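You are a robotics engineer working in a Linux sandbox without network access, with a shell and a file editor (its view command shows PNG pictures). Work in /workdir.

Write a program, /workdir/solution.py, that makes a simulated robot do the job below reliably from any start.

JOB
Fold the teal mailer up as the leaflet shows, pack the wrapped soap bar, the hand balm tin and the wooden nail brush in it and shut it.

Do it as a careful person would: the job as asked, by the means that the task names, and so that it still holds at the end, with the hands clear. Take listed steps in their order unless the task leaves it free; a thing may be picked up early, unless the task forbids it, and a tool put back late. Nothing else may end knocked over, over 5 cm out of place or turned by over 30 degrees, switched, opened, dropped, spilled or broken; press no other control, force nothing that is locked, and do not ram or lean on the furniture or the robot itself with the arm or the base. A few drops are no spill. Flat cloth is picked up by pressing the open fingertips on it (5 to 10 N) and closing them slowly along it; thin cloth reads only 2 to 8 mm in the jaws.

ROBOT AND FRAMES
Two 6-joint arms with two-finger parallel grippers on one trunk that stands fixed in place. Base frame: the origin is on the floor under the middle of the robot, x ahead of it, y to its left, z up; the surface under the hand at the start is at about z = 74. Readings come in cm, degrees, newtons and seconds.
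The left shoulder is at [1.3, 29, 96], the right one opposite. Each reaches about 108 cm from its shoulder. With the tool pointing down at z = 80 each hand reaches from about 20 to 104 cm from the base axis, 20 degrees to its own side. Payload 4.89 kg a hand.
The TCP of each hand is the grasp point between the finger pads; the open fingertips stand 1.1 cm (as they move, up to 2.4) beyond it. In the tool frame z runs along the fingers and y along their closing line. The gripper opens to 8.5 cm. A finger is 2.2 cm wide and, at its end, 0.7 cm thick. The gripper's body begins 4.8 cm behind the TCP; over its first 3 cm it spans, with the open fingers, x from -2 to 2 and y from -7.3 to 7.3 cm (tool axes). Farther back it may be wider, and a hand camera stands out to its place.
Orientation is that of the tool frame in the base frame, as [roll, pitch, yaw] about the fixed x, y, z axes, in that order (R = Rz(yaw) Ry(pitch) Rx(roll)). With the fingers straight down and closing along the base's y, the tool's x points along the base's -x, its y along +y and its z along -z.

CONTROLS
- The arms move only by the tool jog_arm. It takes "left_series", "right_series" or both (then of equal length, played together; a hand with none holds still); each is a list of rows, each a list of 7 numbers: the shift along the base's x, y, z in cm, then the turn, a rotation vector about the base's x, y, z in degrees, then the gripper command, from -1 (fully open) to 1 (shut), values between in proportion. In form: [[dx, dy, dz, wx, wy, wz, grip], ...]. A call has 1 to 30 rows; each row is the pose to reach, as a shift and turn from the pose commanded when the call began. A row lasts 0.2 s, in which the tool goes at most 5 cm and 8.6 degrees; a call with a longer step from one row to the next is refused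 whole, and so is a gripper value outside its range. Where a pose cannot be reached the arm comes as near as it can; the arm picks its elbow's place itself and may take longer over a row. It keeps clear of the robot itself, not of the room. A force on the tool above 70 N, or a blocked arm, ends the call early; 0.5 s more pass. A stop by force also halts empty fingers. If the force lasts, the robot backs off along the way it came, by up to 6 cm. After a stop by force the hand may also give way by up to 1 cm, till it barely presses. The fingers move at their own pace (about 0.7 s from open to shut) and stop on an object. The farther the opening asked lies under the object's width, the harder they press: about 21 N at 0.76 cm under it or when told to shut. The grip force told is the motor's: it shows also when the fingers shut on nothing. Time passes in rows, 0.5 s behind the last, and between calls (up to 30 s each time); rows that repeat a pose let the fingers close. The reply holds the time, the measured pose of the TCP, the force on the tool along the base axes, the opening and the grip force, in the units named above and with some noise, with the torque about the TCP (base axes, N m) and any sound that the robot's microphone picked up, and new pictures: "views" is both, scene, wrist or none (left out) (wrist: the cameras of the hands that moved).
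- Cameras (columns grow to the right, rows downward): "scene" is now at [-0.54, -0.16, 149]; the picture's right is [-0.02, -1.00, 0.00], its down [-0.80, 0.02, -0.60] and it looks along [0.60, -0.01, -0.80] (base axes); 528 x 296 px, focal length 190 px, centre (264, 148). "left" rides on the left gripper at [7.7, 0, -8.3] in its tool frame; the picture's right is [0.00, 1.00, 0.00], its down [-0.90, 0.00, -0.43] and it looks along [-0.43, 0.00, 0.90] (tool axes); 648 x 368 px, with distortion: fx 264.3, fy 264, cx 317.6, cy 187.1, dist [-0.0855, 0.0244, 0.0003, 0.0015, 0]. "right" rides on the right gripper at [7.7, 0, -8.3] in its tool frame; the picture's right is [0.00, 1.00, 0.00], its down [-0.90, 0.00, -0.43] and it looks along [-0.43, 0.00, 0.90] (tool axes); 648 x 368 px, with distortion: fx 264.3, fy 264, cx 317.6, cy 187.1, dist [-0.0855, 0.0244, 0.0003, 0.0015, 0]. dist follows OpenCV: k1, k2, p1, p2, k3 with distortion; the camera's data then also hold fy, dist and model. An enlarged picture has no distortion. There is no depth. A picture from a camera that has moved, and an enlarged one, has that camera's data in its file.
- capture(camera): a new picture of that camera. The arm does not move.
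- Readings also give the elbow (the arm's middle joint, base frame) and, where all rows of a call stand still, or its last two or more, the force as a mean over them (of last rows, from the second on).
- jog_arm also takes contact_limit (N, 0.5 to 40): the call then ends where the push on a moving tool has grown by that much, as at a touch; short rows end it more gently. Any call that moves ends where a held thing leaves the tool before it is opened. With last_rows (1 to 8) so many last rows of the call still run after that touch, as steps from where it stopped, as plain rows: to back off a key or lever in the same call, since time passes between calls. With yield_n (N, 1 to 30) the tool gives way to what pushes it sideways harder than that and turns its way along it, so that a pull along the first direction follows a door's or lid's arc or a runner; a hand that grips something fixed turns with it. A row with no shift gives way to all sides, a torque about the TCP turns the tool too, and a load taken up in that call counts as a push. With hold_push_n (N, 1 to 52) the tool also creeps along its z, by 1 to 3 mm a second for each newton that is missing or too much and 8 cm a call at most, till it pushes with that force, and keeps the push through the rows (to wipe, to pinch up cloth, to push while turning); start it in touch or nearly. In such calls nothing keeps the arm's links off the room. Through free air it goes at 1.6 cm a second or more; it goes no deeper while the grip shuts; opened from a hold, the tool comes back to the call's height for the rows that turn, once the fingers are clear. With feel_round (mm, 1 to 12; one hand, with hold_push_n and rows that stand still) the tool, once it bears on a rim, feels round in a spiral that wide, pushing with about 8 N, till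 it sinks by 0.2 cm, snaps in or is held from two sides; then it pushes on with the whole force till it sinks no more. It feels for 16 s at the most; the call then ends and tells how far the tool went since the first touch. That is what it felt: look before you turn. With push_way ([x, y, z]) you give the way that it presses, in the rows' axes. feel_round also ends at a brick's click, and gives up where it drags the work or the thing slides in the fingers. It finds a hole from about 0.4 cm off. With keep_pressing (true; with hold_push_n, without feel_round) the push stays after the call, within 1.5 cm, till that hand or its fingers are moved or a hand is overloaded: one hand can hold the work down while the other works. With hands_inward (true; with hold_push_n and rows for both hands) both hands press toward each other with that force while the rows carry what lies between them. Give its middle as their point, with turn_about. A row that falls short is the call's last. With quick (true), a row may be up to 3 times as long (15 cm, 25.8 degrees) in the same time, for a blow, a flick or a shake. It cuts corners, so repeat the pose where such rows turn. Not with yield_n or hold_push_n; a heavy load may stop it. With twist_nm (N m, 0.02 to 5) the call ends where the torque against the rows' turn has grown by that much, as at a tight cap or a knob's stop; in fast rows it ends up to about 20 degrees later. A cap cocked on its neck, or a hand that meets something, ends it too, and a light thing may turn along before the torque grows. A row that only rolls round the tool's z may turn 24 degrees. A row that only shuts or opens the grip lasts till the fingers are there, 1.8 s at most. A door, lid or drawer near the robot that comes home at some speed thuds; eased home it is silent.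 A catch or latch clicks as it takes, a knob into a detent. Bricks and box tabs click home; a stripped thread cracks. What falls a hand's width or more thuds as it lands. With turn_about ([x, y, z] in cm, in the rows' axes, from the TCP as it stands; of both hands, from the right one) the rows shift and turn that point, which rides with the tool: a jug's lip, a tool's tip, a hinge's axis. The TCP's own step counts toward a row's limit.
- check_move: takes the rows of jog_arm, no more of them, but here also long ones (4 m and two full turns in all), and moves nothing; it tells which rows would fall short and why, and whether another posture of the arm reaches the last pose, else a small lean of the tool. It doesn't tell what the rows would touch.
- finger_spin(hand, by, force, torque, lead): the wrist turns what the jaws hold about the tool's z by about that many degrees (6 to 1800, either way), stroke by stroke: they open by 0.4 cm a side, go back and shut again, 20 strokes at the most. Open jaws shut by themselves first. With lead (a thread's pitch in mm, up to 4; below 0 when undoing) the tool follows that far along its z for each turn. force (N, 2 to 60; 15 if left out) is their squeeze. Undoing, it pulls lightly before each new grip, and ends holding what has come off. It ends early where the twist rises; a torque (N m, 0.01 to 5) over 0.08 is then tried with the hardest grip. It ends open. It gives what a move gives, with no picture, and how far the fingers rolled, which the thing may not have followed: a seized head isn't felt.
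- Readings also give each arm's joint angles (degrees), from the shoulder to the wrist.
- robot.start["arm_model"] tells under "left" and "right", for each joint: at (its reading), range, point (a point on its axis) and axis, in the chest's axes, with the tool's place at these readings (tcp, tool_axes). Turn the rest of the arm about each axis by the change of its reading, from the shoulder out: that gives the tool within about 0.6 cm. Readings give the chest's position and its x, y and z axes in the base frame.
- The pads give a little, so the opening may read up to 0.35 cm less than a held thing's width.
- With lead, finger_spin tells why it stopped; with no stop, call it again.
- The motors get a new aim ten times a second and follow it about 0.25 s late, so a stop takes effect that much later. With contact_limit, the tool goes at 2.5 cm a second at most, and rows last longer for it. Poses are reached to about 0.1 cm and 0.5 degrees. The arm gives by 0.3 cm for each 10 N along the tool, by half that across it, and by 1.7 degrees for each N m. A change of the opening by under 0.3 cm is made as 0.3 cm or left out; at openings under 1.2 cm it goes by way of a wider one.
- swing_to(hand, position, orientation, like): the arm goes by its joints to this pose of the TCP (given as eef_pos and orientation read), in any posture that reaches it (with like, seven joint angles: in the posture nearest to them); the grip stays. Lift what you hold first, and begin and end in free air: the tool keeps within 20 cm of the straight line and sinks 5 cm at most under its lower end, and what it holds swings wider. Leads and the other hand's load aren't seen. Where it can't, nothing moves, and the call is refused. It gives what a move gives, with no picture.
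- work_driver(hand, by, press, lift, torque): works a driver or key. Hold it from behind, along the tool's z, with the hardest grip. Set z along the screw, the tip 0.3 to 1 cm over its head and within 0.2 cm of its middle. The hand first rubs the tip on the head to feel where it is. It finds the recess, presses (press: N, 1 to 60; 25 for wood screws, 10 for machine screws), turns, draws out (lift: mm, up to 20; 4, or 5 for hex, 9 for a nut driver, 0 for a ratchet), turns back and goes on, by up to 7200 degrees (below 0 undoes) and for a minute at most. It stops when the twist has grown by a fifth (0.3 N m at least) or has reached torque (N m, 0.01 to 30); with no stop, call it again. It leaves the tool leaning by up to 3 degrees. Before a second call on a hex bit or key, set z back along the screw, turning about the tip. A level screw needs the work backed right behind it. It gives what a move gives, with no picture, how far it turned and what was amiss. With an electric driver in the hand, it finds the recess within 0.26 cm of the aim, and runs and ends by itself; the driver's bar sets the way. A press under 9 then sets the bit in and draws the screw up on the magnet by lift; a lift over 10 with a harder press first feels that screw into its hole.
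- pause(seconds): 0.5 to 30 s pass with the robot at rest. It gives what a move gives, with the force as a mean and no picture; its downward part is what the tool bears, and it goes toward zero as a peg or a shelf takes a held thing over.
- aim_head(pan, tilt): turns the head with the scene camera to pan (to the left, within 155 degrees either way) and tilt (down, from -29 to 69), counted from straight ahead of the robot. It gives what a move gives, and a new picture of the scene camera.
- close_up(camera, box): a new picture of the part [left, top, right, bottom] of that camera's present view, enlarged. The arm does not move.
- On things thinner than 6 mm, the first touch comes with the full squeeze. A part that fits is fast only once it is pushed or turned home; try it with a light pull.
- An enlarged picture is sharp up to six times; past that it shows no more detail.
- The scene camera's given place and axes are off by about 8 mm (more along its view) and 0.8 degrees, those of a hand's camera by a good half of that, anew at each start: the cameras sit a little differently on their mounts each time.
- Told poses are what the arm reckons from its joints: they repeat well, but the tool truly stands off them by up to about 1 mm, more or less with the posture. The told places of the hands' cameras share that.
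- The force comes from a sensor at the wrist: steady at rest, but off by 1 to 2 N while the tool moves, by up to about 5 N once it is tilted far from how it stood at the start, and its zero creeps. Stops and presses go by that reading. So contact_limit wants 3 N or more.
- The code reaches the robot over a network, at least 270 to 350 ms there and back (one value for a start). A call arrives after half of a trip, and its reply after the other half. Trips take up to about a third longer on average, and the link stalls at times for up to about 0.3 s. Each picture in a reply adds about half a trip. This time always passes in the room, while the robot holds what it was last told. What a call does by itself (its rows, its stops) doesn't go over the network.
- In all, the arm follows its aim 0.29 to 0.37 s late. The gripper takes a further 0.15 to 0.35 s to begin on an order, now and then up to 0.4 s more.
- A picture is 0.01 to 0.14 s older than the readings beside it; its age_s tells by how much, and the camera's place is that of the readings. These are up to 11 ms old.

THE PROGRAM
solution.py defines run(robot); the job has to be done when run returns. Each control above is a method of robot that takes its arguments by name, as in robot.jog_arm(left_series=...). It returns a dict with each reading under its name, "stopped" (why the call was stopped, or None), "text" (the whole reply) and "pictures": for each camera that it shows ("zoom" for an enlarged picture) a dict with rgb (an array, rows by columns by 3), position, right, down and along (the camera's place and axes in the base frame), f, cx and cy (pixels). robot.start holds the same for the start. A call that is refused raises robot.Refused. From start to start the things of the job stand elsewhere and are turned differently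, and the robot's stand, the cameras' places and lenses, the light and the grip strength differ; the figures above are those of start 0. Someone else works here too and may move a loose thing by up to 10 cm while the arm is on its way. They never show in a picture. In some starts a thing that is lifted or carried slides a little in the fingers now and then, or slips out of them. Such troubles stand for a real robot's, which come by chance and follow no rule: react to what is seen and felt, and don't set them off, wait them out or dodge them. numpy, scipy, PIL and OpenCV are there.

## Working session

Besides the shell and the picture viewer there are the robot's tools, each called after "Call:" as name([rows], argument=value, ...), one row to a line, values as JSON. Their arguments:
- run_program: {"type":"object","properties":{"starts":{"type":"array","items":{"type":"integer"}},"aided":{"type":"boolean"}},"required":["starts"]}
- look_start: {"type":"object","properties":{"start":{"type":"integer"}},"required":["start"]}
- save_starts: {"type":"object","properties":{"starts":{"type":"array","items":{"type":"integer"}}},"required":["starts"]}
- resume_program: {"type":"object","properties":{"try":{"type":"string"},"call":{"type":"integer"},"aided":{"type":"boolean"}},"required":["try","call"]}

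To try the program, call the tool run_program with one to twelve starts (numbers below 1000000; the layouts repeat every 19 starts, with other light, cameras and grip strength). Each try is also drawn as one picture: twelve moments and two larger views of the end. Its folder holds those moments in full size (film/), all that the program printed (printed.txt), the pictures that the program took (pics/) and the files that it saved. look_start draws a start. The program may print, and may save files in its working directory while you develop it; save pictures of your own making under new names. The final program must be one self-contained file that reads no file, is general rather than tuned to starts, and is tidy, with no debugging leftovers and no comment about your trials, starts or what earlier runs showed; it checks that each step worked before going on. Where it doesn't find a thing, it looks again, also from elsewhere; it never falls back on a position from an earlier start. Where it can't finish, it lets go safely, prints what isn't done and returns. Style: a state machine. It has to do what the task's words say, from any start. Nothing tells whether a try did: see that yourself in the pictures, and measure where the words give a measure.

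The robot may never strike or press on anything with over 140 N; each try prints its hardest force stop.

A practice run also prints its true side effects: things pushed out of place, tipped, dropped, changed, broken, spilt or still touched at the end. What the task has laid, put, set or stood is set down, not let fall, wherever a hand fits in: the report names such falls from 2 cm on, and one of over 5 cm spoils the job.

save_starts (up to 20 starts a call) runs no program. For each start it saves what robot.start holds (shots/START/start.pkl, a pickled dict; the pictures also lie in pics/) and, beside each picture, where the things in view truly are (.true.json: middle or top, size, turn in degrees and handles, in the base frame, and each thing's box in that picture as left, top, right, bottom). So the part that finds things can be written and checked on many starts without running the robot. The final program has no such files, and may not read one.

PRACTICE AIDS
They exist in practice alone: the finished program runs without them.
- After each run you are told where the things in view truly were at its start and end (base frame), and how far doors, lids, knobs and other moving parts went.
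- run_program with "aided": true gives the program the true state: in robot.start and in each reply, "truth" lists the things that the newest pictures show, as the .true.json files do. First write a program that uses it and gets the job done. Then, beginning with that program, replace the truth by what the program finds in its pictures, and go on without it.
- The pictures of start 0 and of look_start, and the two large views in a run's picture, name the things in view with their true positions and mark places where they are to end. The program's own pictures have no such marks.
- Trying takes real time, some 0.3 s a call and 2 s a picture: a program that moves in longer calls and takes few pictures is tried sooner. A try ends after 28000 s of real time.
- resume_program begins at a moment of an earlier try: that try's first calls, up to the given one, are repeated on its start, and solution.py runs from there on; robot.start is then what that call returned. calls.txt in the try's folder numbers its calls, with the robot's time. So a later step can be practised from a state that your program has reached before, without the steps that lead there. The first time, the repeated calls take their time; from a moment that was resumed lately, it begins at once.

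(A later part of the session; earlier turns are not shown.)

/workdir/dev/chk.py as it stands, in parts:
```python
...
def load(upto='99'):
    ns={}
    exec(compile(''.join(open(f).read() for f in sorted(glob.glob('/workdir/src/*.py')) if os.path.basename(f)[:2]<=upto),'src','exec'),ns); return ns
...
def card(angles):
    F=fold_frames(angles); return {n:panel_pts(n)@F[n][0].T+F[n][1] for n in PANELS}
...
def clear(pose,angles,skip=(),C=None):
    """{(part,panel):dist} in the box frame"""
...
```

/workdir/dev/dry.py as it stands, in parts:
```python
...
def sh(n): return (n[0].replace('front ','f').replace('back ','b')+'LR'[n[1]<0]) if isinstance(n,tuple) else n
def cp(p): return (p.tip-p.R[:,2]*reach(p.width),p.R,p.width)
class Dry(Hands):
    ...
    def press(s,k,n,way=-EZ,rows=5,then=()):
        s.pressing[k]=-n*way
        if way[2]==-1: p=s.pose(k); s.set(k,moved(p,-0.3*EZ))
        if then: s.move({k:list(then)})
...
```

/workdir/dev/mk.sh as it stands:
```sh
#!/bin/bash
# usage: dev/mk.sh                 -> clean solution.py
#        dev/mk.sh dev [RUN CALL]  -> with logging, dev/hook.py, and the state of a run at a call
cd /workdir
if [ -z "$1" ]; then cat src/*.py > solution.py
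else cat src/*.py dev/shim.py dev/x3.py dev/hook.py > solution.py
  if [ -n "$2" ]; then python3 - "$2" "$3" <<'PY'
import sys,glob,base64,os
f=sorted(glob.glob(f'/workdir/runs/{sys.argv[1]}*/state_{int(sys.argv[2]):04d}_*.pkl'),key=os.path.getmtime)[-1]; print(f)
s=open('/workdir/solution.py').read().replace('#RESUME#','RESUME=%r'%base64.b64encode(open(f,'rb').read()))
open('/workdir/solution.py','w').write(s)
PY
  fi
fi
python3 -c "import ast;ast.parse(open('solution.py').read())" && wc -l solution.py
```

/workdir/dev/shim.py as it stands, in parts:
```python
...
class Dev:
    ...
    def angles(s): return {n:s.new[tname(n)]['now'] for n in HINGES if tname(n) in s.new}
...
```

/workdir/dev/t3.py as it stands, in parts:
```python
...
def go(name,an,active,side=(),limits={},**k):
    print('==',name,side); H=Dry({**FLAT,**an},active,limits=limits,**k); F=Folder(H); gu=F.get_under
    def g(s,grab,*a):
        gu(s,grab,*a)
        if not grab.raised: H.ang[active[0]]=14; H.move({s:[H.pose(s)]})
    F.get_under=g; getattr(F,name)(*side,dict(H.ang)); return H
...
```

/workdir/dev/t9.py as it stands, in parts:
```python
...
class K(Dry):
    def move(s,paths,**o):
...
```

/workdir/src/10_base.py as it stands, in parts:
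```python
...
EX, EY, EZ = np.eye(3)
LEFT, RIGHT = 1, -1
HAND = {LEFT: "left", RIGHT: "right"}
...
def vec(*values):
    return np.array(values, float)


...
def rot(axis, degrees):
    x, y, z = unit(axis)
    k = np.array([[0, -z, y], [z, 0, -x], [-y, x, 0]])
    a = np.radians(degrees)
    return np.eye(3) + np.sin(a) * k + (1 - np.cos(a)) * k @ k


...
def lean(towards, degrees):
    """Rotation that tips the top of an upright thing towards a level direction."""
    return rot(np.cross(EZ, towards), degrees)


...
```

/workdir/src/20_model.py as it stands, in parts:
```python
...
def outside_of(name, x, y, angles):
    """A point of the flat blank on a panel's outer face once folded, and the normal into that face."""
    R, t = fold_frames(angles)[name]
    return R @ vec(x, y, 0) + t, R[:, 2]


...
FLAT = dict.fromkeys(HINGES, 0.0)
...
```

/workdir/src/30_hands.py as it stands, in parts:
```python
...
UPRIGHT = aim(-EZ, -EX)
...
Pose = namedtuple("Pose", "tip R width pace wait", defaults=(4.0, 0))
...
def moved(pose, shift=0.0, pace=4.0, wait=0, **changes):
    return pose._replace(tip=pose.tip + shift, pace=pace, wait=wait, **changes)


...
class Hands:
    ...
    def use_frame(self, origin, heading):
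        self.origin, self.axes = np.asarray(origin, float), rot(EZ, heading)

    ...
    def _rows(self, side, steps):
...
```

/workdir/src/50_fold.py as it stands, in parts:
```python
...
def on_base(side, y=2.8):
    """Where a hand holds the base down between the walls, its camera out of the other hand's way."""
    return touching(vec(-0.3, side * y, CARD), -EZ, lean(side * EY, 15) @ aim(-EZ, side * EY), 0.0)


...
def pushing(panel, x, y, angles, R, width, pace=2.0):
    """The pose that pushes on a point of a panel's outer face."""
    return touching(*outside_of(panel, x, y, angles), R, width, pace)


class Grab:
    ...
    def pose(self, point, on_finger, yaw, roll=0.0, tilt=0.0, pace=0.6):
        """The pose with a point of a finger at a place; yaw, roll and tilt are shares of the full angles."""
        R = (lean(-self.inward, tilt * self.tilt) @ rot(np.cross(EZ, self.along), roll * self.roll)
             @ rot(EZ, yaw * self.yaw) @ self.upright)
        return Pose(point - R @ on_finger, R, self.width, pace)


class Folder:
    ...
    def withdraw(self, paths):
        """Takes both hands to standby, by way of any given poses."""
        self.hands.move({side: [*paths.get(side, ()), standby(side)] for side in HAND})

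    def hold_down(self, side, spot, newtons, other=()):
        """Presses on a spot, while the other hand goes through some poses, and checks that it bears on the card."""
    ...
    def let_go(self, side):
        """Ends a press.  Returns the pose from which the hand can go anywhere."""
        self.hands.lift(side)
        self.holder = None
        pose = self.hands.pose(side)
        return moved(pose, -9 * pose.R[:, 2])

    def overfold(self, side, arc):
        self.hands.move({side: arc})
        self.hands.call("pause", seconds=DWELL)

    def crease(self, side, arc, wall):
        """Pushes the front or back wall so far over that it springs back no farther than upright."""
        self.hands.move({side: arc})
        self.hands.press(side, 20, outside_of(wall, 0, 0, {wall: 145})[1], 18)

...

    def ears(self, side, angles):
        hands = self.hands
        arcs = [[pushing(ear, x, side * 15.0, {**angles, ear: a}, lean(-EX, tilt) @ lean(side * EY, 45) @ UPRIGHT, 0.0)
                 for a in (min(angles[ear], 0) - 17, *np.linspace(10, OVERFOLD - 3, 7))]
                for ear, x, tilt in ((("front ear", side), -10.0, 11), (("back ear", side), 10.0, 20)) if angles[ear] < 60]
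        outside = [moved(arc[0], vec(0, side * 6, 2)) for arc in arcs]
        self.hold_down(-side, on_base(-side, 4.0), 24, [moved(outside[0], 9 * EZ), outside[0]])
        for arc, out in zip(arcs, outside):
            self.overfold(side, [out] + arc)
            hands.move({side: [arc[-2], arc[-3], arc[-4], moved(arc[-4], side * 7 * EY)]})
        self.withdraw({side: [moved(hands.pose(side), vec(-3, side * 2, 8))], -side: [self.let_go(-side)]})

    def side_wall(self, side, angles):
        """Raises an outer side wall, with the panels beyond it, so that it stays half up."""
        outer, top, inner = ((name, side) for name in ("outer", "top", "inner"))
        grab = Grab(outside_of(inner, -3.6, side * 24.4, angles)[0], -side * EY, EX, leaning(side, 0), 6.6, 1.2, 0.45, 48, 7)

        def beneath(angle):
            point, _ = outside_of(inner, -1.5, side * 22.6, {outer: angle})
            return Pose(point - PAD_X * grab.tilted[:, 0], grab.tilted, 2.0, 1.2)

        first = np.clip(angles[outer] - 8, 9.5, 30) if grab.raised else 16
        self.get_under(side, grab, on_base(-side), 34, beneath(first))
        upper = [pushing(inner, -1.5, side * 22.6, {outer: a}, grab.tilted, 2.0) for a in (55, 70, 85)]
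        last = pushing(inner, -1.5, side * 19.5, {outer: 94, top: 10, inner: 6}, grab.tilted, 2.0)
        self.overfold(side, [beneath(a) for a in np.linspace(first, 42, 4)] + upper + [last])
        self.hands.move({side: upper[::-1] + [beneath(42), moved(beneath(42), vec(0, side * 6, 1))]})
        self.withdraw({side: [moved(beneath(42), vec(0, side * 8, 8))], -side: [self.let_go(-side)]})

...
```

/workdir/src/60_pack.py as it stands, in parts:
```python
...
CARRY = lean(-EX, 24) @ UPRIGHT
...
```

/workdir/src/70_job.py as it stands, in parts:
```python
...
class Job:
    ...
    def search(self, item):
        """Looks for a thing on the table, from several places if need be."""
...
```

```bash
cd /workdir && ls -l --time-style=full-iso runs/055_start12/{state_0000_survey.pkl,state_0240_inspect.pkl} runs/055_start2/{state_0000_survey.pkl,printed.txt} | cut -c24-; ls runs/055_start12/film runs/055_start2/film | tr '\n' ' '; cat dev/kin.py | head -60; python3 -c "
import pickle
s=pickle.load(open('shots/12/start.pkl','rb')); print(s['arm_model']['left'])"
```

```text
t    2710 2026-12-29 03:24:35.232657526 +0000 runs/055_start12/state_0000_survey.pkl
t 1912182 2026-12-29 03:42:39.121103759 +0000 runs/055_start12/state_0240_inspect.pkl
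t    3702 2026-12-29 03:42:20.704015340 +0000 runs/055_start2/printed.txt
t    2627 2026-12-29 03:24:36.643908579 +0000 runs/055_start2/state_0000_survey.pkl
runs/055_start12/film: 00_0s.png 01_23s.png 02_53s.png 03_77s.png 04_102s.png 05_140s.png 06_209s.png 07_265s.png 08_333s.png 09_423s.png 10_591s.png 11_680s.png  runs/055_start2/film: 00_0s.png 01_23s.png 02_53s.png 03_75s.png 04_93s.png 05_135s.png 06_177s.png 07_257s.png 08_323s.png 09_408s.png 10_573s.png 11_616s.png import numpy as np,pickle
from scipy.spatial.transform import Rotation as Rot
def rodr(a,q):
    K=np.array([[0,-a[2],a[1]],[a[2],0,-a[0]],[-a[1],a[0],0]]); return np.eye(3)+np.sin(q)*K+(1-np.cos(q))*K@K
class Arm:
    def __init__(s,m,chest=(0,0,96.)):
        k=[0,1,3,4,5,6]
        s.at=np.array(m['at'])[k]; s.lim=np.array(m['range'])[k]; s.pt=np.array(m['point'])[k]+chest
        s.ax=np.array(m['axis'])[k]; s.ax/=np.linalg.norm(s.ax,axis=1)[:,None]
        s.tcp=np.array(m['tcp'])+chest; s.R0=Rot.from_matrix(np.array(m['tool_axes']).T).as_matrix()
    def fk(s,q):
        R=np.eye(3); t=np.zeros(3); P=[];A=[]
        for i in range(6):
            P.append(R@s.pt[i]+t); A.append(R@s.ax[i])
            r=rodr(s.ax[i],np.radians(q[i]-s.at[i])); t=t+R@(s.pt[i]-r@s.pt[i]); R=R@r
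        return R@s.tcp+t,R@s.R0,np.array(P),np.array(A)
    def ik(s,p,R,q):
        q=np.array(q,float)
        for it in range(60):
            p0,R0,P,A=s.fk(q); e=np.r_[p-p0,20*Rot.from_matrix(R@R0.T).as_rotvec()]
            if np.linalg.norm(e)<0.01: return q,True
            J=np.r_[np.cross(A,p0-P).T,20*A.T]
            d=np.degrees(np.linalg.solve(J.T@J+0.3*np.eye(6),J.T@e)); q=q+d*min(1,15/np.abs(d).max())
        return q,False
def arms(n=13):
    st=pickle.load(open(f'/workdir/shots/{n}/start.pkl','rb'))
    return {h:Arm(st['arm_model'][h]) for h in('left','right')}
{'at': [0.91, 9.04, 0.0, 101.71, 110.85, 89.99, 1.07], 'range': [[-170.0, 170.0], [-95.0, 112.0], [0.0, 0.0], [2.0, 164.0], [-66.0, 273.0], [-170.0, 170.0], [-175.0, 175.0]], 'point': [[6.0, 42.0, 0.0], [5.78, 28.2, 0.0], [5.78, 28.2, 0.0], [12.67, 41.19, 41.97], [49.32, 40.61, 28.08], [49.12, 27.91, 28.08], [59.13, 27.75, 18.1]], 'axis': [[0.0, 0.0, -1.0], [0.0159, 0.9999, 0.0], [0.0, 0.0, 0.0], [0.0159, 0.9999, 0.0], [-0.0159, -0.9999, 0.0], [0.9999, -0.0159, 0.0017], [-0.0016, 0.0002, 1.0]], 'slides': [False, False, False, False, False, False, False], 'tcp': [59.16, 27.75, 3.89], 'tool_axes': [[-1.0, -0.0029, -0.0016], [-0.0029, 1.0, -0.0002], [0.0016, -0.0002, -1.0]]}
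```

```bash
cd /workdir && cat dev/t3.py dev/dry.py | head -150
```

```text
from dry import *
def go(name,an,active,side=(),limits={},**k):
    print('==',name,side); H=Dry({**FLAT,**an},active,limits=limits,**k); F=Folder(H); gu=F.get_under
    def g(s,grab,*a):
        gu(s,grab,*a)
        if not grab.raised: H.ang[active[0]]=14; H.move({s:[H.pose(s)]})
    F.get_under=g; getattr(F,name)(*side,dict(H.ang)); return H
if __name__=='__main__':
    an={}
    go('front_wall',an,['front']); go('front_wall',{'front':80},['front'])
    an={'front':87,('front ear',1):-14,('front ear',-1):-14,('wing',1):22}
    go('raise_lid',{**an,'back':12},['back']); go('back_wall',{**an,'back':44},['back'],limits={'back':148})
"""dry run of Folder stages: hand-hand gap, IK, clearance; active hinges are pushed kinematically"""
import sys; sys.path.insert(0,'/workdir/dev')
from chk import *
import chk
A=load(); globals().update({k:v for k,v in A.items() if not k.startswith('__')})
def sub(h): return [n for n in PANELS if n==h or (PANELS[n].parent and h in chain(n))]
def chain(n):
    o=[]
    while n: o.append(n); n=PANELS[n].parent
    return o
def sh(n): return (n[0].replace('front ','f').replace('back ','b')+'LR'[n[1]<0]) if isinstance(n,tuple) else n
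def cp(p): return (p.tip-p.R[:,2]*reach(p.width),p.R,p.width)
class Dry(Hands):
    def __init__(s,angles,active=(),c=(53,5),limits={},start=None,quiet=False):
        s.origin,s.axes=np.zeros(3),np.eye(3); s.goal={}; s.width={}; s.ang=dict(angles); s.active=list(active); s.c=c; s.lim=limits; s.n=0; s.quiet=quiet
        s.rest={h:angles.get(h,0) for h in active}; s.frames=[]; s.q={}; s.reply={}; s.pressing={}
        for k in HAND: s.set(k,(start or {}).get(k) or standby(k))
    def set(s,k,p): s.goal[k]=s._in_base(p); s.width[k]=p.width
    def resync(s,k): pass
    def measured(s,k): return s.pose(k)
    def opening(s,k): return s.width[k]
    def force(s,k): return s.pressing.get(k,np.zeros(3))
    def call(s,name,**kw): return {'stopped':None,'text':''}
    def press(s,k,n,way=-EZ,rows=5,then=()):
        s.pressing[k]=-n*way
        if way[2]==-1: p=s.pose(k); s.set(k,moved(p,-0.3*EZ))
        if then: s.move({k:list(then)})
    def feel(s,k,way,limit=3,pace=.25):
        p=s.pose(k)
        if way[2]<0 and p.tip[2]+way[2]<0: way=way*p.tip[2]/-way[2]
        s.move({k:[moved(p,way)]}); return True
    def pen(s,poses,h):
        F=fold_frames(s.ang); P=np.vstack([panel_pts(n)@F[n][0].T+F[n][1] for n in sub(h)]); best=(9,'')
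        for p in poses:
            for n,c,R,hh in wboxes(p):
                best=min(best,(sdf_box(P,c,R,hh).min()-CARD/2,n))
        return best
    def move(s,paths,**o):
        s.n+=1
        steps={k:s._steps(k,[p._replace(pace=min(p.pace,1.0),wait=0) for p in path]) for k,path in paths.items()}
        N=max(map(len,steps.values())); gap=(99,); low=arm=99; ymax=0; cl={}; qs={k:[] for k in paths}; bad=[]; push=set()
        for i in range(N):
            for k,st in steps.items(): s.set(k,st[min(i,len(st)-1)])
            P={k:cp(s.pose(k)) for k in HAND}
            for h in s.active:
                while s.ang.get(h,0)>s.rest[h]:
                    s.ang[h]-=1
                    if s.pen([P[k] for k in paths],h)[0]<0: s.ang[h]+=1; break
                a0=s.ang.get(h,0)
                while s.ang.get(h,0)<min(s.lim.get(h,140),a0+25):
                    d,part=s.pen([P[k] for k in paths],h)
                    if d>-0.12: break
                    s.ang[h]=s.ang.get(h,0)+1; push.add(part)
                s.rest[h]=max(s.rest[h],.6*(s.ang.get(h,0)-6.5))
                s.mx=getattr(s,'mx',{}); s.mx[h]=max(s.mx.get(h,0),s.ang.get(h,0))
            if np.linalg.norm(P[1][0]-P[-1][0])<45: gap=min(gap,hands_gap(P[1],P[-1]))
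            C=card(s.ang)
            for k in HAND:
                for (part,pn),d in clear(P[k],s.ang,C=C).items():
                    if part in('pad','backing','follower') and (pn=='table' or pn=='base' or any(pn in sub(h) for h in s.active)) and d>-0.45: continue
                    key=('LR'[k<0],pn); cl[key]=min(cl.get(key,(99,)),(round(d,1),part))
            for k in paths:
                q,ok=joints(HAND[k],P[k],s.c,s.q.get(k)); s.q[k]=q; qs[k].append(q); L=ARMS[HAND[k]].lim
                if not ok or (q<L[:,0]+3).any() or (q>L[:,1]-3).any(): bad.append((HAND[k],i,np.round(q)))
            SK={}
            for k in HAND:
                if k not in s.q: s.q[k]=joints(HAND[k],P[k],s.c)[0]
                SK[k]=skeleton(HAND[k],s.q[k],s.c)[2:]; low=min(low,SK[k][1:4,2].min())
                ymax=max(ymax,(SK[k][:4,1]+[6,6,6,5]).max()+s.c[1]); SK[k]=np.vstack([np.linspace(a,b,8) for a,b in zip(SK[k],SK[k][1:])])
            arm=min(arm,np.linalg.norm(SK[1][:,None]-SK[-1],axis=2).min())
            s.frames.append((dict(s.ang),[P[1],P[-1]],s.n))
        w=sorted(cl.items(),key=lambda e:e[1])[:5]
        if not s.quiet:
            print(f"m{s.n} f{len(s.frames)}",''.join('LR'[k<0] for k in paths),*(['gap',gap] if gap[0]<6 else []),*([f'LOW {low:.0f}'] if low<14 else []),*([f'Y {ymax:.0f}'] if ymax>62 else []),*([f'ARMS {arm:.0f}'] if arm<22 else []),' '.join(f"{a}.{v[1]}/{sh(b)}={v[0]}" for (a,b),v in w if v[0]<1.5),'|',' '.join(f'{sh(h)}={s.ang.get(h,0):.0f}({s.mx[h]:.0f})' for h in s.active),*push,
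              *[f"j5 {np.array(v)[:,4].min():.0f}..{np.array(v)[:,4].max():.0f} j6 {np.array(v)[:,5].min():.0f}..{np.array(v)[:,5].max():.0f}" for v in qs.values() if np.array(v)[:,4].min()<20 or np.array(v)[:,4].max()>160 or np.abs(np.array(v)[:,5]).max()>160], ('BAD',len(bad),bad[len(bad)//2]) if bad else '')
        return False
    def show(s,idx,cols=3,**kw): sheet([render(s.frames[i][0],s.frames[i][1],**kw) for i in idx],cols)
A['DBG']=lambda *a,**k:None
def dry(angles,active,**kw):
    H=Dry(angles,active,**kw)
    def dbg(tag='',**k):
        if tag=='under': H.ang[H.active[0]]=35; H.move({s:[H.pose(s)] for s in HAND if abs(H.pose(s).tip[2]-1.8)<1})
    A['DBG']=dbg
    return H,Folder(H)
```

```bash
cd /workdir
cat > dev/hook.py <<'EOF'
def hook(job,D,state):
    H=job.hands; H.use_frame(74*EZ,0); first=True
    for side in (LEFT,):
      for name,R0,z in (('up',UPRIGHT,1),('carry',CARRY,1),('carry9',CARRY,9)):
        for y in (-5,10,25,40):
            out=[]
            for yaw in (-90,-60,-30,0,30,60,90):
                R=rot(EZ,yaw)@R0
                rows=H._rows(side,[Pose(vec(x,side*y,z),R,5.0) for x in (60,*range(52,24,-2))])
                r=D.robot.check_move(**{HAND[side]+'_series':rows})
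                if first and 'short' in r['text']: print(r['text'][:900], [k for k in r]); first=False
                m=re.search(r'row (\d+)',r['text'])
                out.append(f"{yaw}:{52-2*(int(m.group(1))-2)+2 if m and 'short' in r['text'] else '-'}")
            print(name,'y',y,*out)
EOF
dev/mk.sh dev
```

```text
1726 solution.py
```

Call:
run_program(starts=[12])

```text
start 12: the program ran to its end; ended at 35 s after 84 calls; force stops 0; side effects: none; picture: runs/056_start12/film.png
truly, at the start (base frame, cm): teal mailer middle [53.2, 3.0, 74.1], turned -87.0 degrees; wrapped soap bar middle [43.5, 34.6, 75.0], turned -22.0 degrees; teal mailer inside top [53.6, 3.0, 74.3], turned -87.0 degrees; hand balm tin middle [64.5, -27.9, 74.9], turned 95.0 degrees; wooden nail brush middle [45.6, -28.2, 75.0], turned -145.0 degrees; teal mailer left inner wall middle [52.1, 24.2, 74.1], turned to 0.0 degrees (shut 90.0, open 0.0); teal mailer left wall top middle [52.2, 20.7, 74.1], turned to 0.0 degrees (shut 90.0, open 0.0); teal mailer left back ear middle [62.2, 17.0, 74.1], turned to 0.0 degrees (shut 90.0, open 0.0); teal mailer left outer wall middle [52.4, 17.1, 74.1], turned to 0.0 degrees (shut 90.0, open 0.0); teal mailer left lid wing middle [72.3, 16.2, 74.1], turned to 0.0 degrees (shut 90.0, open 0.0); teal mailer left front ear middle [42.7, 16.0, 74.1], turned to -0.0 degrees (shut 90.0, open 0.0); teal mailer right inner wall middle [54.3, -18.2, 74.1], turned to 0.0 degrees (shut 90.0, open 0.0); leaflet middle [87.0, -32.5, 87.3], turned -94.0 degrees; teal mailer right wall top middle [54.1, -14.7, 74.1], turned to 0.0 degrees (shut 90.0, open 0.0); teal mailer back wall middle [63.1, 3.5, 74.1], turned to -0.0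 degrees (shut 90.0, open 0.0); teal mailer right outer wall middle [53.9, -11.1, 74.1], turned to 0.0 degrees (shut 90.0, open 0.0)
truly, at the end (base frame, cm): teal mailer middle [53.2, 3.0, 74.1], turned -87.0 degrees; wrapped soap bar middle [43.5, 34.6, 75.0], turned -22.0 degrees; teal mailer inside top [53.6, 3.0, 74.3], turned -87.0 degrees; hand balm tin middle [64.5, -27.9, 74.9], turned 95.0 degrees; wooden nail brush middle [45.6, -28.2, 75.0], turned -145.0 degrees; teal mailer left inner wall middle [52.1, 24.2, 74.1], turned to 0.0 degrees (shut 90.0, open 0.0); teal mailer left wall top middle [52.2, 20.7, 74.1], turned to 0.0 degrees (shut 90.0, open 0.0); teal mailer left back ear middle [62.2, 17.0, 74.1], turned to 0.0 degrees (shut 90.0, open 0.0); teal mailer left outer wall middle [52.4, 17.1, 74.1], turned to 0.0 degrees (shut 90.0, open 0.0); teal mailer left lid wing middle [72.3, 16.2, 74.1], turned to 0.0 degrees (shut 90.0, open 0.0); teal mailer left front ear middle [42.7, 16.0, 74.1], turned to -0.0 degrees (shut 90.0, open 0.0); teal mailer right inner wall middle [54.3, -18.2, 74.1], turned to 0.0 degrees (shut 90.0, open 0.0); leaflet middle [87.0, -32.5, 87.3], turned -94.0 degrees; teal mailer right wall top middle [54.1, -14.7, 74.1], turned to 0.0 degrees (shut 90.0, open 0.0); teal mailer back wall middle [63.1, 3.5, 74.1], turned to -0.0 degrees (shut 90.0, open 0.0); teal mailer right outer wall middle [53.9, -11.1, 74.1], turned to 0.0 degrees (shut 90.0, open 0.0)
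truly, parts that move: teal mailer left inner wall turns from 90 (shut) to 0 (open) degrees: 0 at the start, 0 to 0 on the way, 0 at the end; teal mailer left wall top turns from 90 (shut) to 0 (open) degrees: 0 at the start, 0 to 0 on the way, 0 at the end; teal mailer left back ear turns from 90 (shut) to 0 (open) degrees: 0 at the start, 0 to 0 on the way, 0 at the end; teal mailer left outer wall turns from 90 (shut) to 0 (open) degrees: 0 at the start, 0 to 0 on the way, 0 at the end; teal mailer left lid wing turns from 90 (shut) to 0 (open) degrees: 0 at the start, 0 to 0 on the way, 0 at the end; teal mailer left front ear turns from 90 (shut) to 0 (open) degrees: -0 at the start, -0 to -0 on the way, -0 at the end; teal mailer right inner wall turns from 90 (shut) to 0 (open) degrees: 0 at the start, 0 to 0 on the way, 0 at the end; teal mailer right wall top turns from 90 (shut) to 0 (open) degrees: 0 at the start, 0 to 0 on the way, 0 at the end
up y -5 -90:- -60:- -30:- 0:- 30:- 60:- 90:-
up y 10 -90:- -60:- -30:- 0:- 30:- 60:- 90:-
left hand would fall short: row 15 (row 15: the arm would meet the robot's body; short by 1.4 cm and 0.0 degrees; no clear posture reaches the last pose from here; it does with the tool turned by [0.0, 15.0, 0.0] degrees about the base axes) ['stopped', 'text', 'left hand would fall short', 'pictures']
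up y 25 -90:28 -60:28 -30:28 0:28 30:28 60:28 90:28
up y 40 -90:34 -60:34 -30:34 0:34 30:34 60:34 90:34
carry y -5 -90:- -60:- -30:- 0:- 30:- 60:- 90:-
carry y 10 -90:- -60:28 -30:- 0:- 30:- 60:- 90:-
carry y 25 -90:34 -60:40 -30:42 0:40 30:34 60:- 90:-
carry y 40 -90:32 -60:38 -30:44 0:46 30:42 60:38 90:32
carry9 y -5 -90:- -60:- -30:- 0:- 30:- 60:- 90:-
carry9 y 10 -90:- -60:- -30:- 0:- 30:- 60:- 90:-
carry9 y 25 -90:28 -60:36 -30:40 0:38 30:28 60:- 90:-
carry9 y 40 -90:28 -60:34 -30:42 0:44 30:40 60:36 90:28
```

```bash
cd /workdir && echo "" > dev/hook.py && python3 - <<'EOF'
import re
p='/workdir/src/50_fold.py'; s=open(p).read()
old=s[s.index("    def ears(self"):s.index("    def side_wall(")]
new='''    def ears(self, side, angles):
        """Turns one side's ears in.  They are pushed low down, where the push does not unfold their walls."""
        hands = self.hands

        def on_ear(ear, x, tilts, angle):
            R = lean(-EX, np.interp(angle, (40, 150), tilts)) @ lean(side * EY, 45) @ UPRIGHT
            return pushing(ear, x, side * 15.0, {**angles, ear: angle}, R, 0.0)

        arcs = [[on_ear(ear, x, tilts, a) for a in (min(angles[ear], 0) - 17, *np.linspace(10, 157, 8))]
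                for ear, x, tilts in ((("front ear", side), -8.5, (11, -14)), (("back ear", side), 8.5, (17, 20)))
                if angles[ear] < 60]
        outside = [moved(arc[0], vec(0, side * 6, 2)) for arc in arcs]
        self.hold_down(-side, on_base(-side, 4.0), 24, [moved(outside[0], 9 * EZ), outside[0]])
        for arc, out in zip(arcs, outside):
            self.overfold(side, [out] + arc)
            hands.move({side: [*arc[-2:-6:-1], moved(arc[-5], vec(0, side * 7, 1))]})
        self.withdraw({side: [moved(hands.pose(side), vec(-3, side * 2, 8))], -side: [self.let_go(-side)]})

'''
s=s.replace(old,new)
s=s.replace('self.hands.press(side, 20, outside_of(wall, 0, 0, {wall: 145})[1], 18)','self.hands.press(side, 30, outside_of(wall, 0, 0, {wall: 148})[1], 22)')
open(p,'w').write(s)
EOF
cd dev && cat > t12.py <<'EOF'
from t3 import *
an={'front':87,'back':87,('front ear',1):-10,('front ear',-1):-10,('back ear',1):-14,('back ear',-1):-14,('wing',1):20}
for sd in (1,-1):
    act=[('front ear',sd),('back ear',sd)]
    go('ears',an,act,(sd,),limits={a:175 for a in act})
EOF
python3 t12.py
```

```text
== ears (1,)
m1 f35 RL R.coupler/lid=1.0 | fearL=-10(0) bearL=-14(0) 
m2 f62 L LOW 13 L.backing/outerL=0.7 L.spring/fearL=0.9 L.xbox/wingL=0.9 R.coupler/lid=1.0 L.backing/topL=1.1 | fearL=156(156) bearL=-14(0) pad follower backing 
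m3 f79 L LOW 13 L.xbox/wingL=0.9 R.coupler/lid=1.0 L.backing/outerL=1.1 L.spring/fearL=1.4 | fearL=89(156) bearL=-14(0) 
m4 f119 L LOW 13 L.xbox/wingL=-1.3 L.spring/fearL=-0.1 L.spring/bearL=0.5 L.pad/outerL=0.6 R.coupler/lid=1.0 | fearL=89(156) bearL=155(155) spring pad follower backing 
m5 f136 L LOW 13 L.xbox/wingL=-0.7 L.spring/fearL=-0.1 L.pad/outerL=0.6 R.coupler/lid=1.0 | fearL=89(156) bearL=89(155) spring follower 
m6 f139 R R.coupler/lid=1.0 | fearL=89(156) bearL=89(155) 
m7 f172 LR R.coupler/lid=1.2 | fearL=89(156) bearL=89(155) 
== ears (-1,)
m1 f35 LR L.coupler/lid=1.0 | fearR=-10(0) bearR=-14(0) 
m2 f62 R LOW 13 R.backing/outerR=0.7 R.spring/fearR=0.9 L.coupler/lid=1.0 R.backing/topR=1.1 | fearR=156(156) bearR=-14(0) pad follower backing 
m3 f79 R LOW 13 L.coupler/lid=1.0 R.backing/outerR=1.1 R.spring/fearR=1.4 | fearR=89(156) bearR=-14(0) 
m4 f119 R LOW 13 R.xbox/wingR=-0.2 R.spring/fearR=-0.1 R.spring/bearR=0.5 R.pad/outerR=0.6 L.coupler/lid=1.0 | fearR=89(156) bearR=155(155) spring pad follower backing 
m5 f136 R LOW 13 R.spring/fearR=-0.1 R.pad/outerR=0.6 R.xbox/wingR=0.6 L.coupler/lid=1.0 | fearR=89(156) bearR=89(155) spring follower 
m6 f139 L L.coupler/lid=1.0 | fearR=89(156) bearR=89(155) 
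m7 f172 LR L.coupler/lid=1.2 | fearR=89(156) bearR=89(155) 
```

```bash
cd /workdir && python3 - <<'EOF'
p='/workdir/src/50_fold.py'; s=open(p).read()
s=s.replace('''((("front ear", side), -8.5, (11, -14)), (("back ear", side), 8.5, (17, 20)))''','''((("back ear", side), 8.6, (14, 29)), (("front ear", side), -8.6, (11, -14)))''')
open(p,'w').write(s)
EOF
cd dev; python3 t12.py | head -8
```

```text
== ears (1,)
m1 f35 RL R.coupler/lid=1.0 | fearL=-10(0) bearL=-14(0) 
m2 f62 L LOW 12 L.xbox/wingL=-0.3 L.cam/fearL=-0.1 L.pad/outerL=0.6 L.spring/bearL=0.7 L.cam/front=1.0 | fearL=35(35) bearL=155(155) cam follower pad backing 
m3 f79 L LOW 12 L.cam/fearL=0.0 L.xbox/wingL=0.3 L.pad/outerL=0.6 R.coupler/lid=1.0 | fearL=17(35) bearL=89(155) 
m4 f119 L LOW 13 L.spring/bearL=0.3 L.backing/outerL=0.8 L.xbox/wingL=0.8 R.coupler/lid=1.0 L.backing/topL=1.1 | fearL=155(155) bearL=89(155) follower pad backing 
m5 f136 L LOW 13 L.spring/bearL=0.3 L.xbox/wingL=0.8 R.coupler/lid=1.0 L.backing/outerL=1.2 L.spring/fearL=1.4 | fearL=89(155) bearL=89(155) 
m6 f139 R R.coupler/lid=1.0 | fearL=89(155) bearL=89(155) 
m7 f172 LR R.coupler/lid=1.2 | fearL=89(155) bearL=89(155) 
```

```bash
cd /workdir/dev && cat > t13.py <<'EOF'
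from dry import *
import itertools
side=1
base={**FLAT,'front':86,'back':86,('front ear',-1):90,('back ear',-1):90,('wing',1):24}
for ear,x,oth in((('back ear',1),8.6,{('front ear',1):90}),(('front ear',1),-8.6,{('back ear',1):-14})):
  for a in (-25,10,50,90,125,155):
    an={**base,**oth,ear:a}; C=card(an); res=[]
    for tilt,out,spin in itertools.product(range(-20,34,6),(36,42,48),(-30,-15,0,15,30)):
        R=lean(-EX,tilt)@lean(side*EY,out)@rot(EZ,spin)@UPRIGHT
        p=pushing(ear,x,15.0,an,R,0.0)
        d=clear(cp(p),an,C=C)
        w=min(((v+(0.9 if k[0] in('pad','backing','follower') else 0),k) for k,v in d.items() if not(k[0]=='pad' and k[1]==ear)),key=lambda e:e[0])
        res.append((round(w[0],1),tilt,out,spin,w[1][0],sh(w[1][1])))
    res.sort(reverse=True); print(sh(ear),a,res[:4],'| spin0',[r for r in res if r[3]==0][:2])
EOF
time python3 t13.py
```

```text
bearL -25 [(np.float64(0.7), -20, 36, -30, 'follower', 'bearL'), (np.float64(0.6), -14, 36, -15, 'follower', 'bearL'), (np.float64(0.6), -20, 42, -15, 'follower', 'bearL'), (np.float64(0.6), -20, 42, -30, 'follower', 'bearL')] | spin0 [(np.float64(0.5), -20, 42, 0, 'follower', 'bearL'), (np.float64(0.5), -20, 36, 0, 'follower', 'bearL')]
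bearL 10 [(np.float64(1.1), -14, 48, 0, 'follower', 'bearL'), (np.float64(1.1), -14, 42, 0, 'follower', 'bearL'), (np.float64(1.1), -14, 36, 0, 'follower', 'bearL'), (np.float64(1.1), -20, 48, 0, 'follower', 'bearL')] | spin0 [(np.float64(1.1), -14, 48, 0, 'follower', 'bearL'), (np.float64(1.1), -14, 42, 0, 'follower', 'bearL')]
bearL 50 [(np.float64(1.3), -8, 48, 30, 'pad', 'outerL'), (np.float64(1.3), -20, 48, 15, 'pad', 'outerL'), (np.float64(1.2), 4, 48, 30, 'follower', 'bearL'), (np.float64(1.2), -2, 48, 30, 'follower', 'bearL')] | spin0 [(np.float64(1.2), -20, 48, 0, 'follower', 'bearL'), (np.float64(1.1), -14, 48, 0, 'follower', 'bearL')]
bearL 90 [(np.float64(1.1), 28, 48, 30, 'backing', 'bearL'), (np.float64(1.1), 22, 48, 30, 'follower', 'bearL'), (np.float64(1.1), -8, 48, -30, 'follower', 'bearL'), (np.float64(1.1), -20, 48, -30, 'follower', 'bearL')] | spin0 [(np.float64(0.9), 4, 48, 0, 'backing', 'bearL'), (np.float64(0.9), -2, 48, 0, 'backing', 'bearL')]
bearL 125 [(np.float64(0.6), 4, 48, 0, 'xbox', 'wingL'), (np.float64(0.4), 10, 48, 15, 'spring', 'fearL'), (np.float64(0.3), 10, 48, 30, 'spring', 'fearL'), (np.float64(0.3), 10, 42, 15, 'spring', 'fearL')] | spin0 [(np.float64(0.6), 4, 48, 0, 'xbox', 'wingL'), (np.float64(0.2), 10, 48, 0, 'spring', 'fearL')]
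bearL 155 [(np.float64(0.6), 28, 48, 30, 'spring', 'fearL'), (np.float64(0.6), 22, 48, 30, 'base', 'wingL'), (np.float64(0.4), 22, 36, -30, 'body', 'wingL'), (np.float64(0.3), 28, 36, -15, 'spring', 'fearL')] | spin0 [(np.float64(-0.3), 28, 48, 0, 'xbox', 'wingL'), (np.float64(-0.3), 28, 42, 0, 'xbox', 'wingL')]
fearL -25 [(np.float64(0.9), 28, 36, 30, 'follower', 'fearL'), (np.float64(0.8), 28, 48, 30, 'follower', 'fearL'), (np.float64(0.8), 28, 42, 30, 'follower', 'fearL'), (np.float64(0.8), 22, 36, 30, 'follower', 'fearL')] | spin0 [(np.float64(0.6), 28, 36, 0, 'follower', 'fearL'), (np.float64(0.5), 28, 48, 0, 'follower', 'fearL')]
fearL 10 [(np.float64(1.2), 28, 36, 0, 'follower', 'fearL'), (np.float64(1.2), 22, 36, 0, 'follower', 'fearL'), (np.float64(1.1), 28, 48, 15, 'follower', 'fearL'), (np.float64(1.1), 28, 42, 15, 'follower', 'fearL')] | spin0 [(np.float64(1.2), 28, 36, 0, 'follower', 'fearL'), (np.float64(1.2), 22, 36, 0, 'follower', 'fearL')]
fearL 50 [(np.float64(1.3), 28, 36, -30, 'pad', 'outerL'), (np.float64(1.3), 10, 48, -30, 'pad', 'outerL'), (np.float64(1.3), 4, 48, -30, 'follower', 'fearL'), (np.float64(1.2), 28, 48, 0, 'follower', 'fearL')] | spin0 [(np.float64(1.2), 28, 48, 0, 'follower', 'fearL'), (np.float64(1.2), 22, 48, 0, 'follower', 'fearL')]
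fearL 90 [(np.float64(1.1), 16, 48, 30, 'follower', 'fearL'), (np.float64(1.1), 10, 48, 30, 'follower', 'fearL'), (np.float64(1.1), -2, 48, -30, 'follower', 'fearL'), (np.float64(1.1), -8, 48, -30, 'follower', 'fearL')] | spin0 [(np.float64(1.0), 4, 48, 0, 'backing', 'fearL'), (np.float64(0.9), 16, 48, 0, 'backing', 'fearL')]
fearL 125 [(np.float64(1.3), -2, 48, 30, 'follower', 'fearL'), (np.float64(1.3), -8, 48, 30, 'follower', 'fearL'), (np.float64(1.3), -14, 42, 30, 'follower', 'fearL'), (np.float64(1.2), 10, 48, 30, 'follower', 'fearL')] | spin0 [(np.float64(1.2), -14, 48, 0, 'follower', 'fearL'), (np.float64(1.1), -8, 48, 0, 'follower', 'fearL')]
fearL 155 [(np.float64(1.3), -20, 48, 0, 'follower', 'fearL'), (np.float64(1.2), -14, 48, 15, 'follower', 'fearL'), (np.float64(1.2), -14, 48, 0, 'follower', 'fearL'), (np.float64(1.2), -14, 42, 15, 'follower', 'fearL')] | spin0 [(np.float64(1.3), -20, 48, 0, 'follower', 'fearL'), (np.float64(1.2), -14, 48, 0, 'follower', 'fearL')]
real	0m23.286s
user	0m23.436s
sys	0m0.048s
```

```bash
cd /workdir && python3 - <<'EOF'
p='/workdir/src/50_fold.py'; s=open(p).read()
old=s[s.index("        def on_ear(ear"):s.index("        outside = [moved(arc[0], vec(0, side * 6, 2)) for arc in arcs]")]
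new='''        def on_ear(ear, x, tilts, spins, angle):
            tilt, spin = (np.interp(angle, (10, 110, 157), values) for values in (tilts, spins))
            R = lean(-EX, tilt) @ lean(side * EY, 47) @ rot(EZ, side * spin) @ UPRIGHT
            return pushing(ear, x, side * 15.0, {**angles, ear: angle}, R, 0.0)

        arcs = [[on_ear(ear, *how, a) for a in (min(angles[ear], 0) - 17, *np.linspace(10, 157, 8))]
                for ear, *how in ((("front ear", side), -8.6, (14, 0, -14), (0, 0, 0)),
                                  (("back ear", side), 8.6, (-6, 4, 21), (0, 0, 25))) if angles[ear] < 60]
'''
s=s.replace(old,new)
open(p,'w').write(s)
EOF
cd dev; python3 t12.py 
```

```text
== ears (1,)
m1 f35 RL R.coupler/lid=1.0 | fearL=-10(0) bearL=-14(0) 
m2 f61 L LOW 13 L.backing/outerL=0.8 R.coupler/lid=1.0 L.spring/fearL=1.1 L.follower/topL=1.2 L.xbox/wingL=1.2 | fearL=155(155) bearL=-14(0) pad backing follower 
m3 f78 L LOW 13 R.coupler/lid=1.0 L.backing/outerL=1.1 L.xbox/wingL=1.2 L.spring/fearL=1.4 | fearL=89(155) bearL=-14(0) 
m4 f118 L LOW 12 L.coupler/wingL=0.2 L.spring/fearL=0.3 L.spring/bearL=0.9 L.backing/outerL=1.0 R.coupler/lid=1.0 | fearL=89(155) bearL=156(156) pad backing follower 
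m5 f135 L LOW 13 L.spring/fearL=0.3 L.xbox/wingL=0.3 R.coupler/lid=1.0 L.backing/outerL=1.2 | fearL=89(155) bearL=89(156) 
m6 f138 R R.coupler/lid=1.0 | fearL=89(155) bearL=89(156) 
m7 f171 LR R.coupler/lid=1.2 | fearL=89(155) bearL=89(156) 
== ears (-1,)
m1 f35 LR L.coupler/lid=1.0 | fearR=-10(0) bearR=-14(0) 
m2 f61 R LOW 13 R.backing/outerR=0.8 L.coupler/lid=1.0 R.spring/fearR=1.1 R.follower/topR=1.2 R.spring/front=1.4 | fearR=155(155) bearR=-14(0) pad backing follower 
m3 f78 R LOW 13 L.coupler/lid=1.0 R.backing/outerR=1.1 R.spring/fearR=1.4 | fearR=89(155) bearR=-14(0) 
m4 f118 R LOW 12 R.xbox/wingR=0.2 R.spring/fearR=0.3 R.spring/bearR=0.9 R.backing/outerR=1.0 L.coupler/lid=1.0 | fearR=89(155) bearR=156(156) pad backing follower 
m5 f135 R LOW 13 R.spring/fearR=0.3 R.xbox/wingR=0.3 L.coupler/lid=1.0 R.backing/outerR=1.2 | fearR=89(155) bearR=89(156) 
m6 f138 L L.coupler/lid=1.0 | fearR=89(155) bearR=89(156) 
m7 f171 LR L.coupler/lid=1.2 | fearR=89(155) bearR=89(156) 
```

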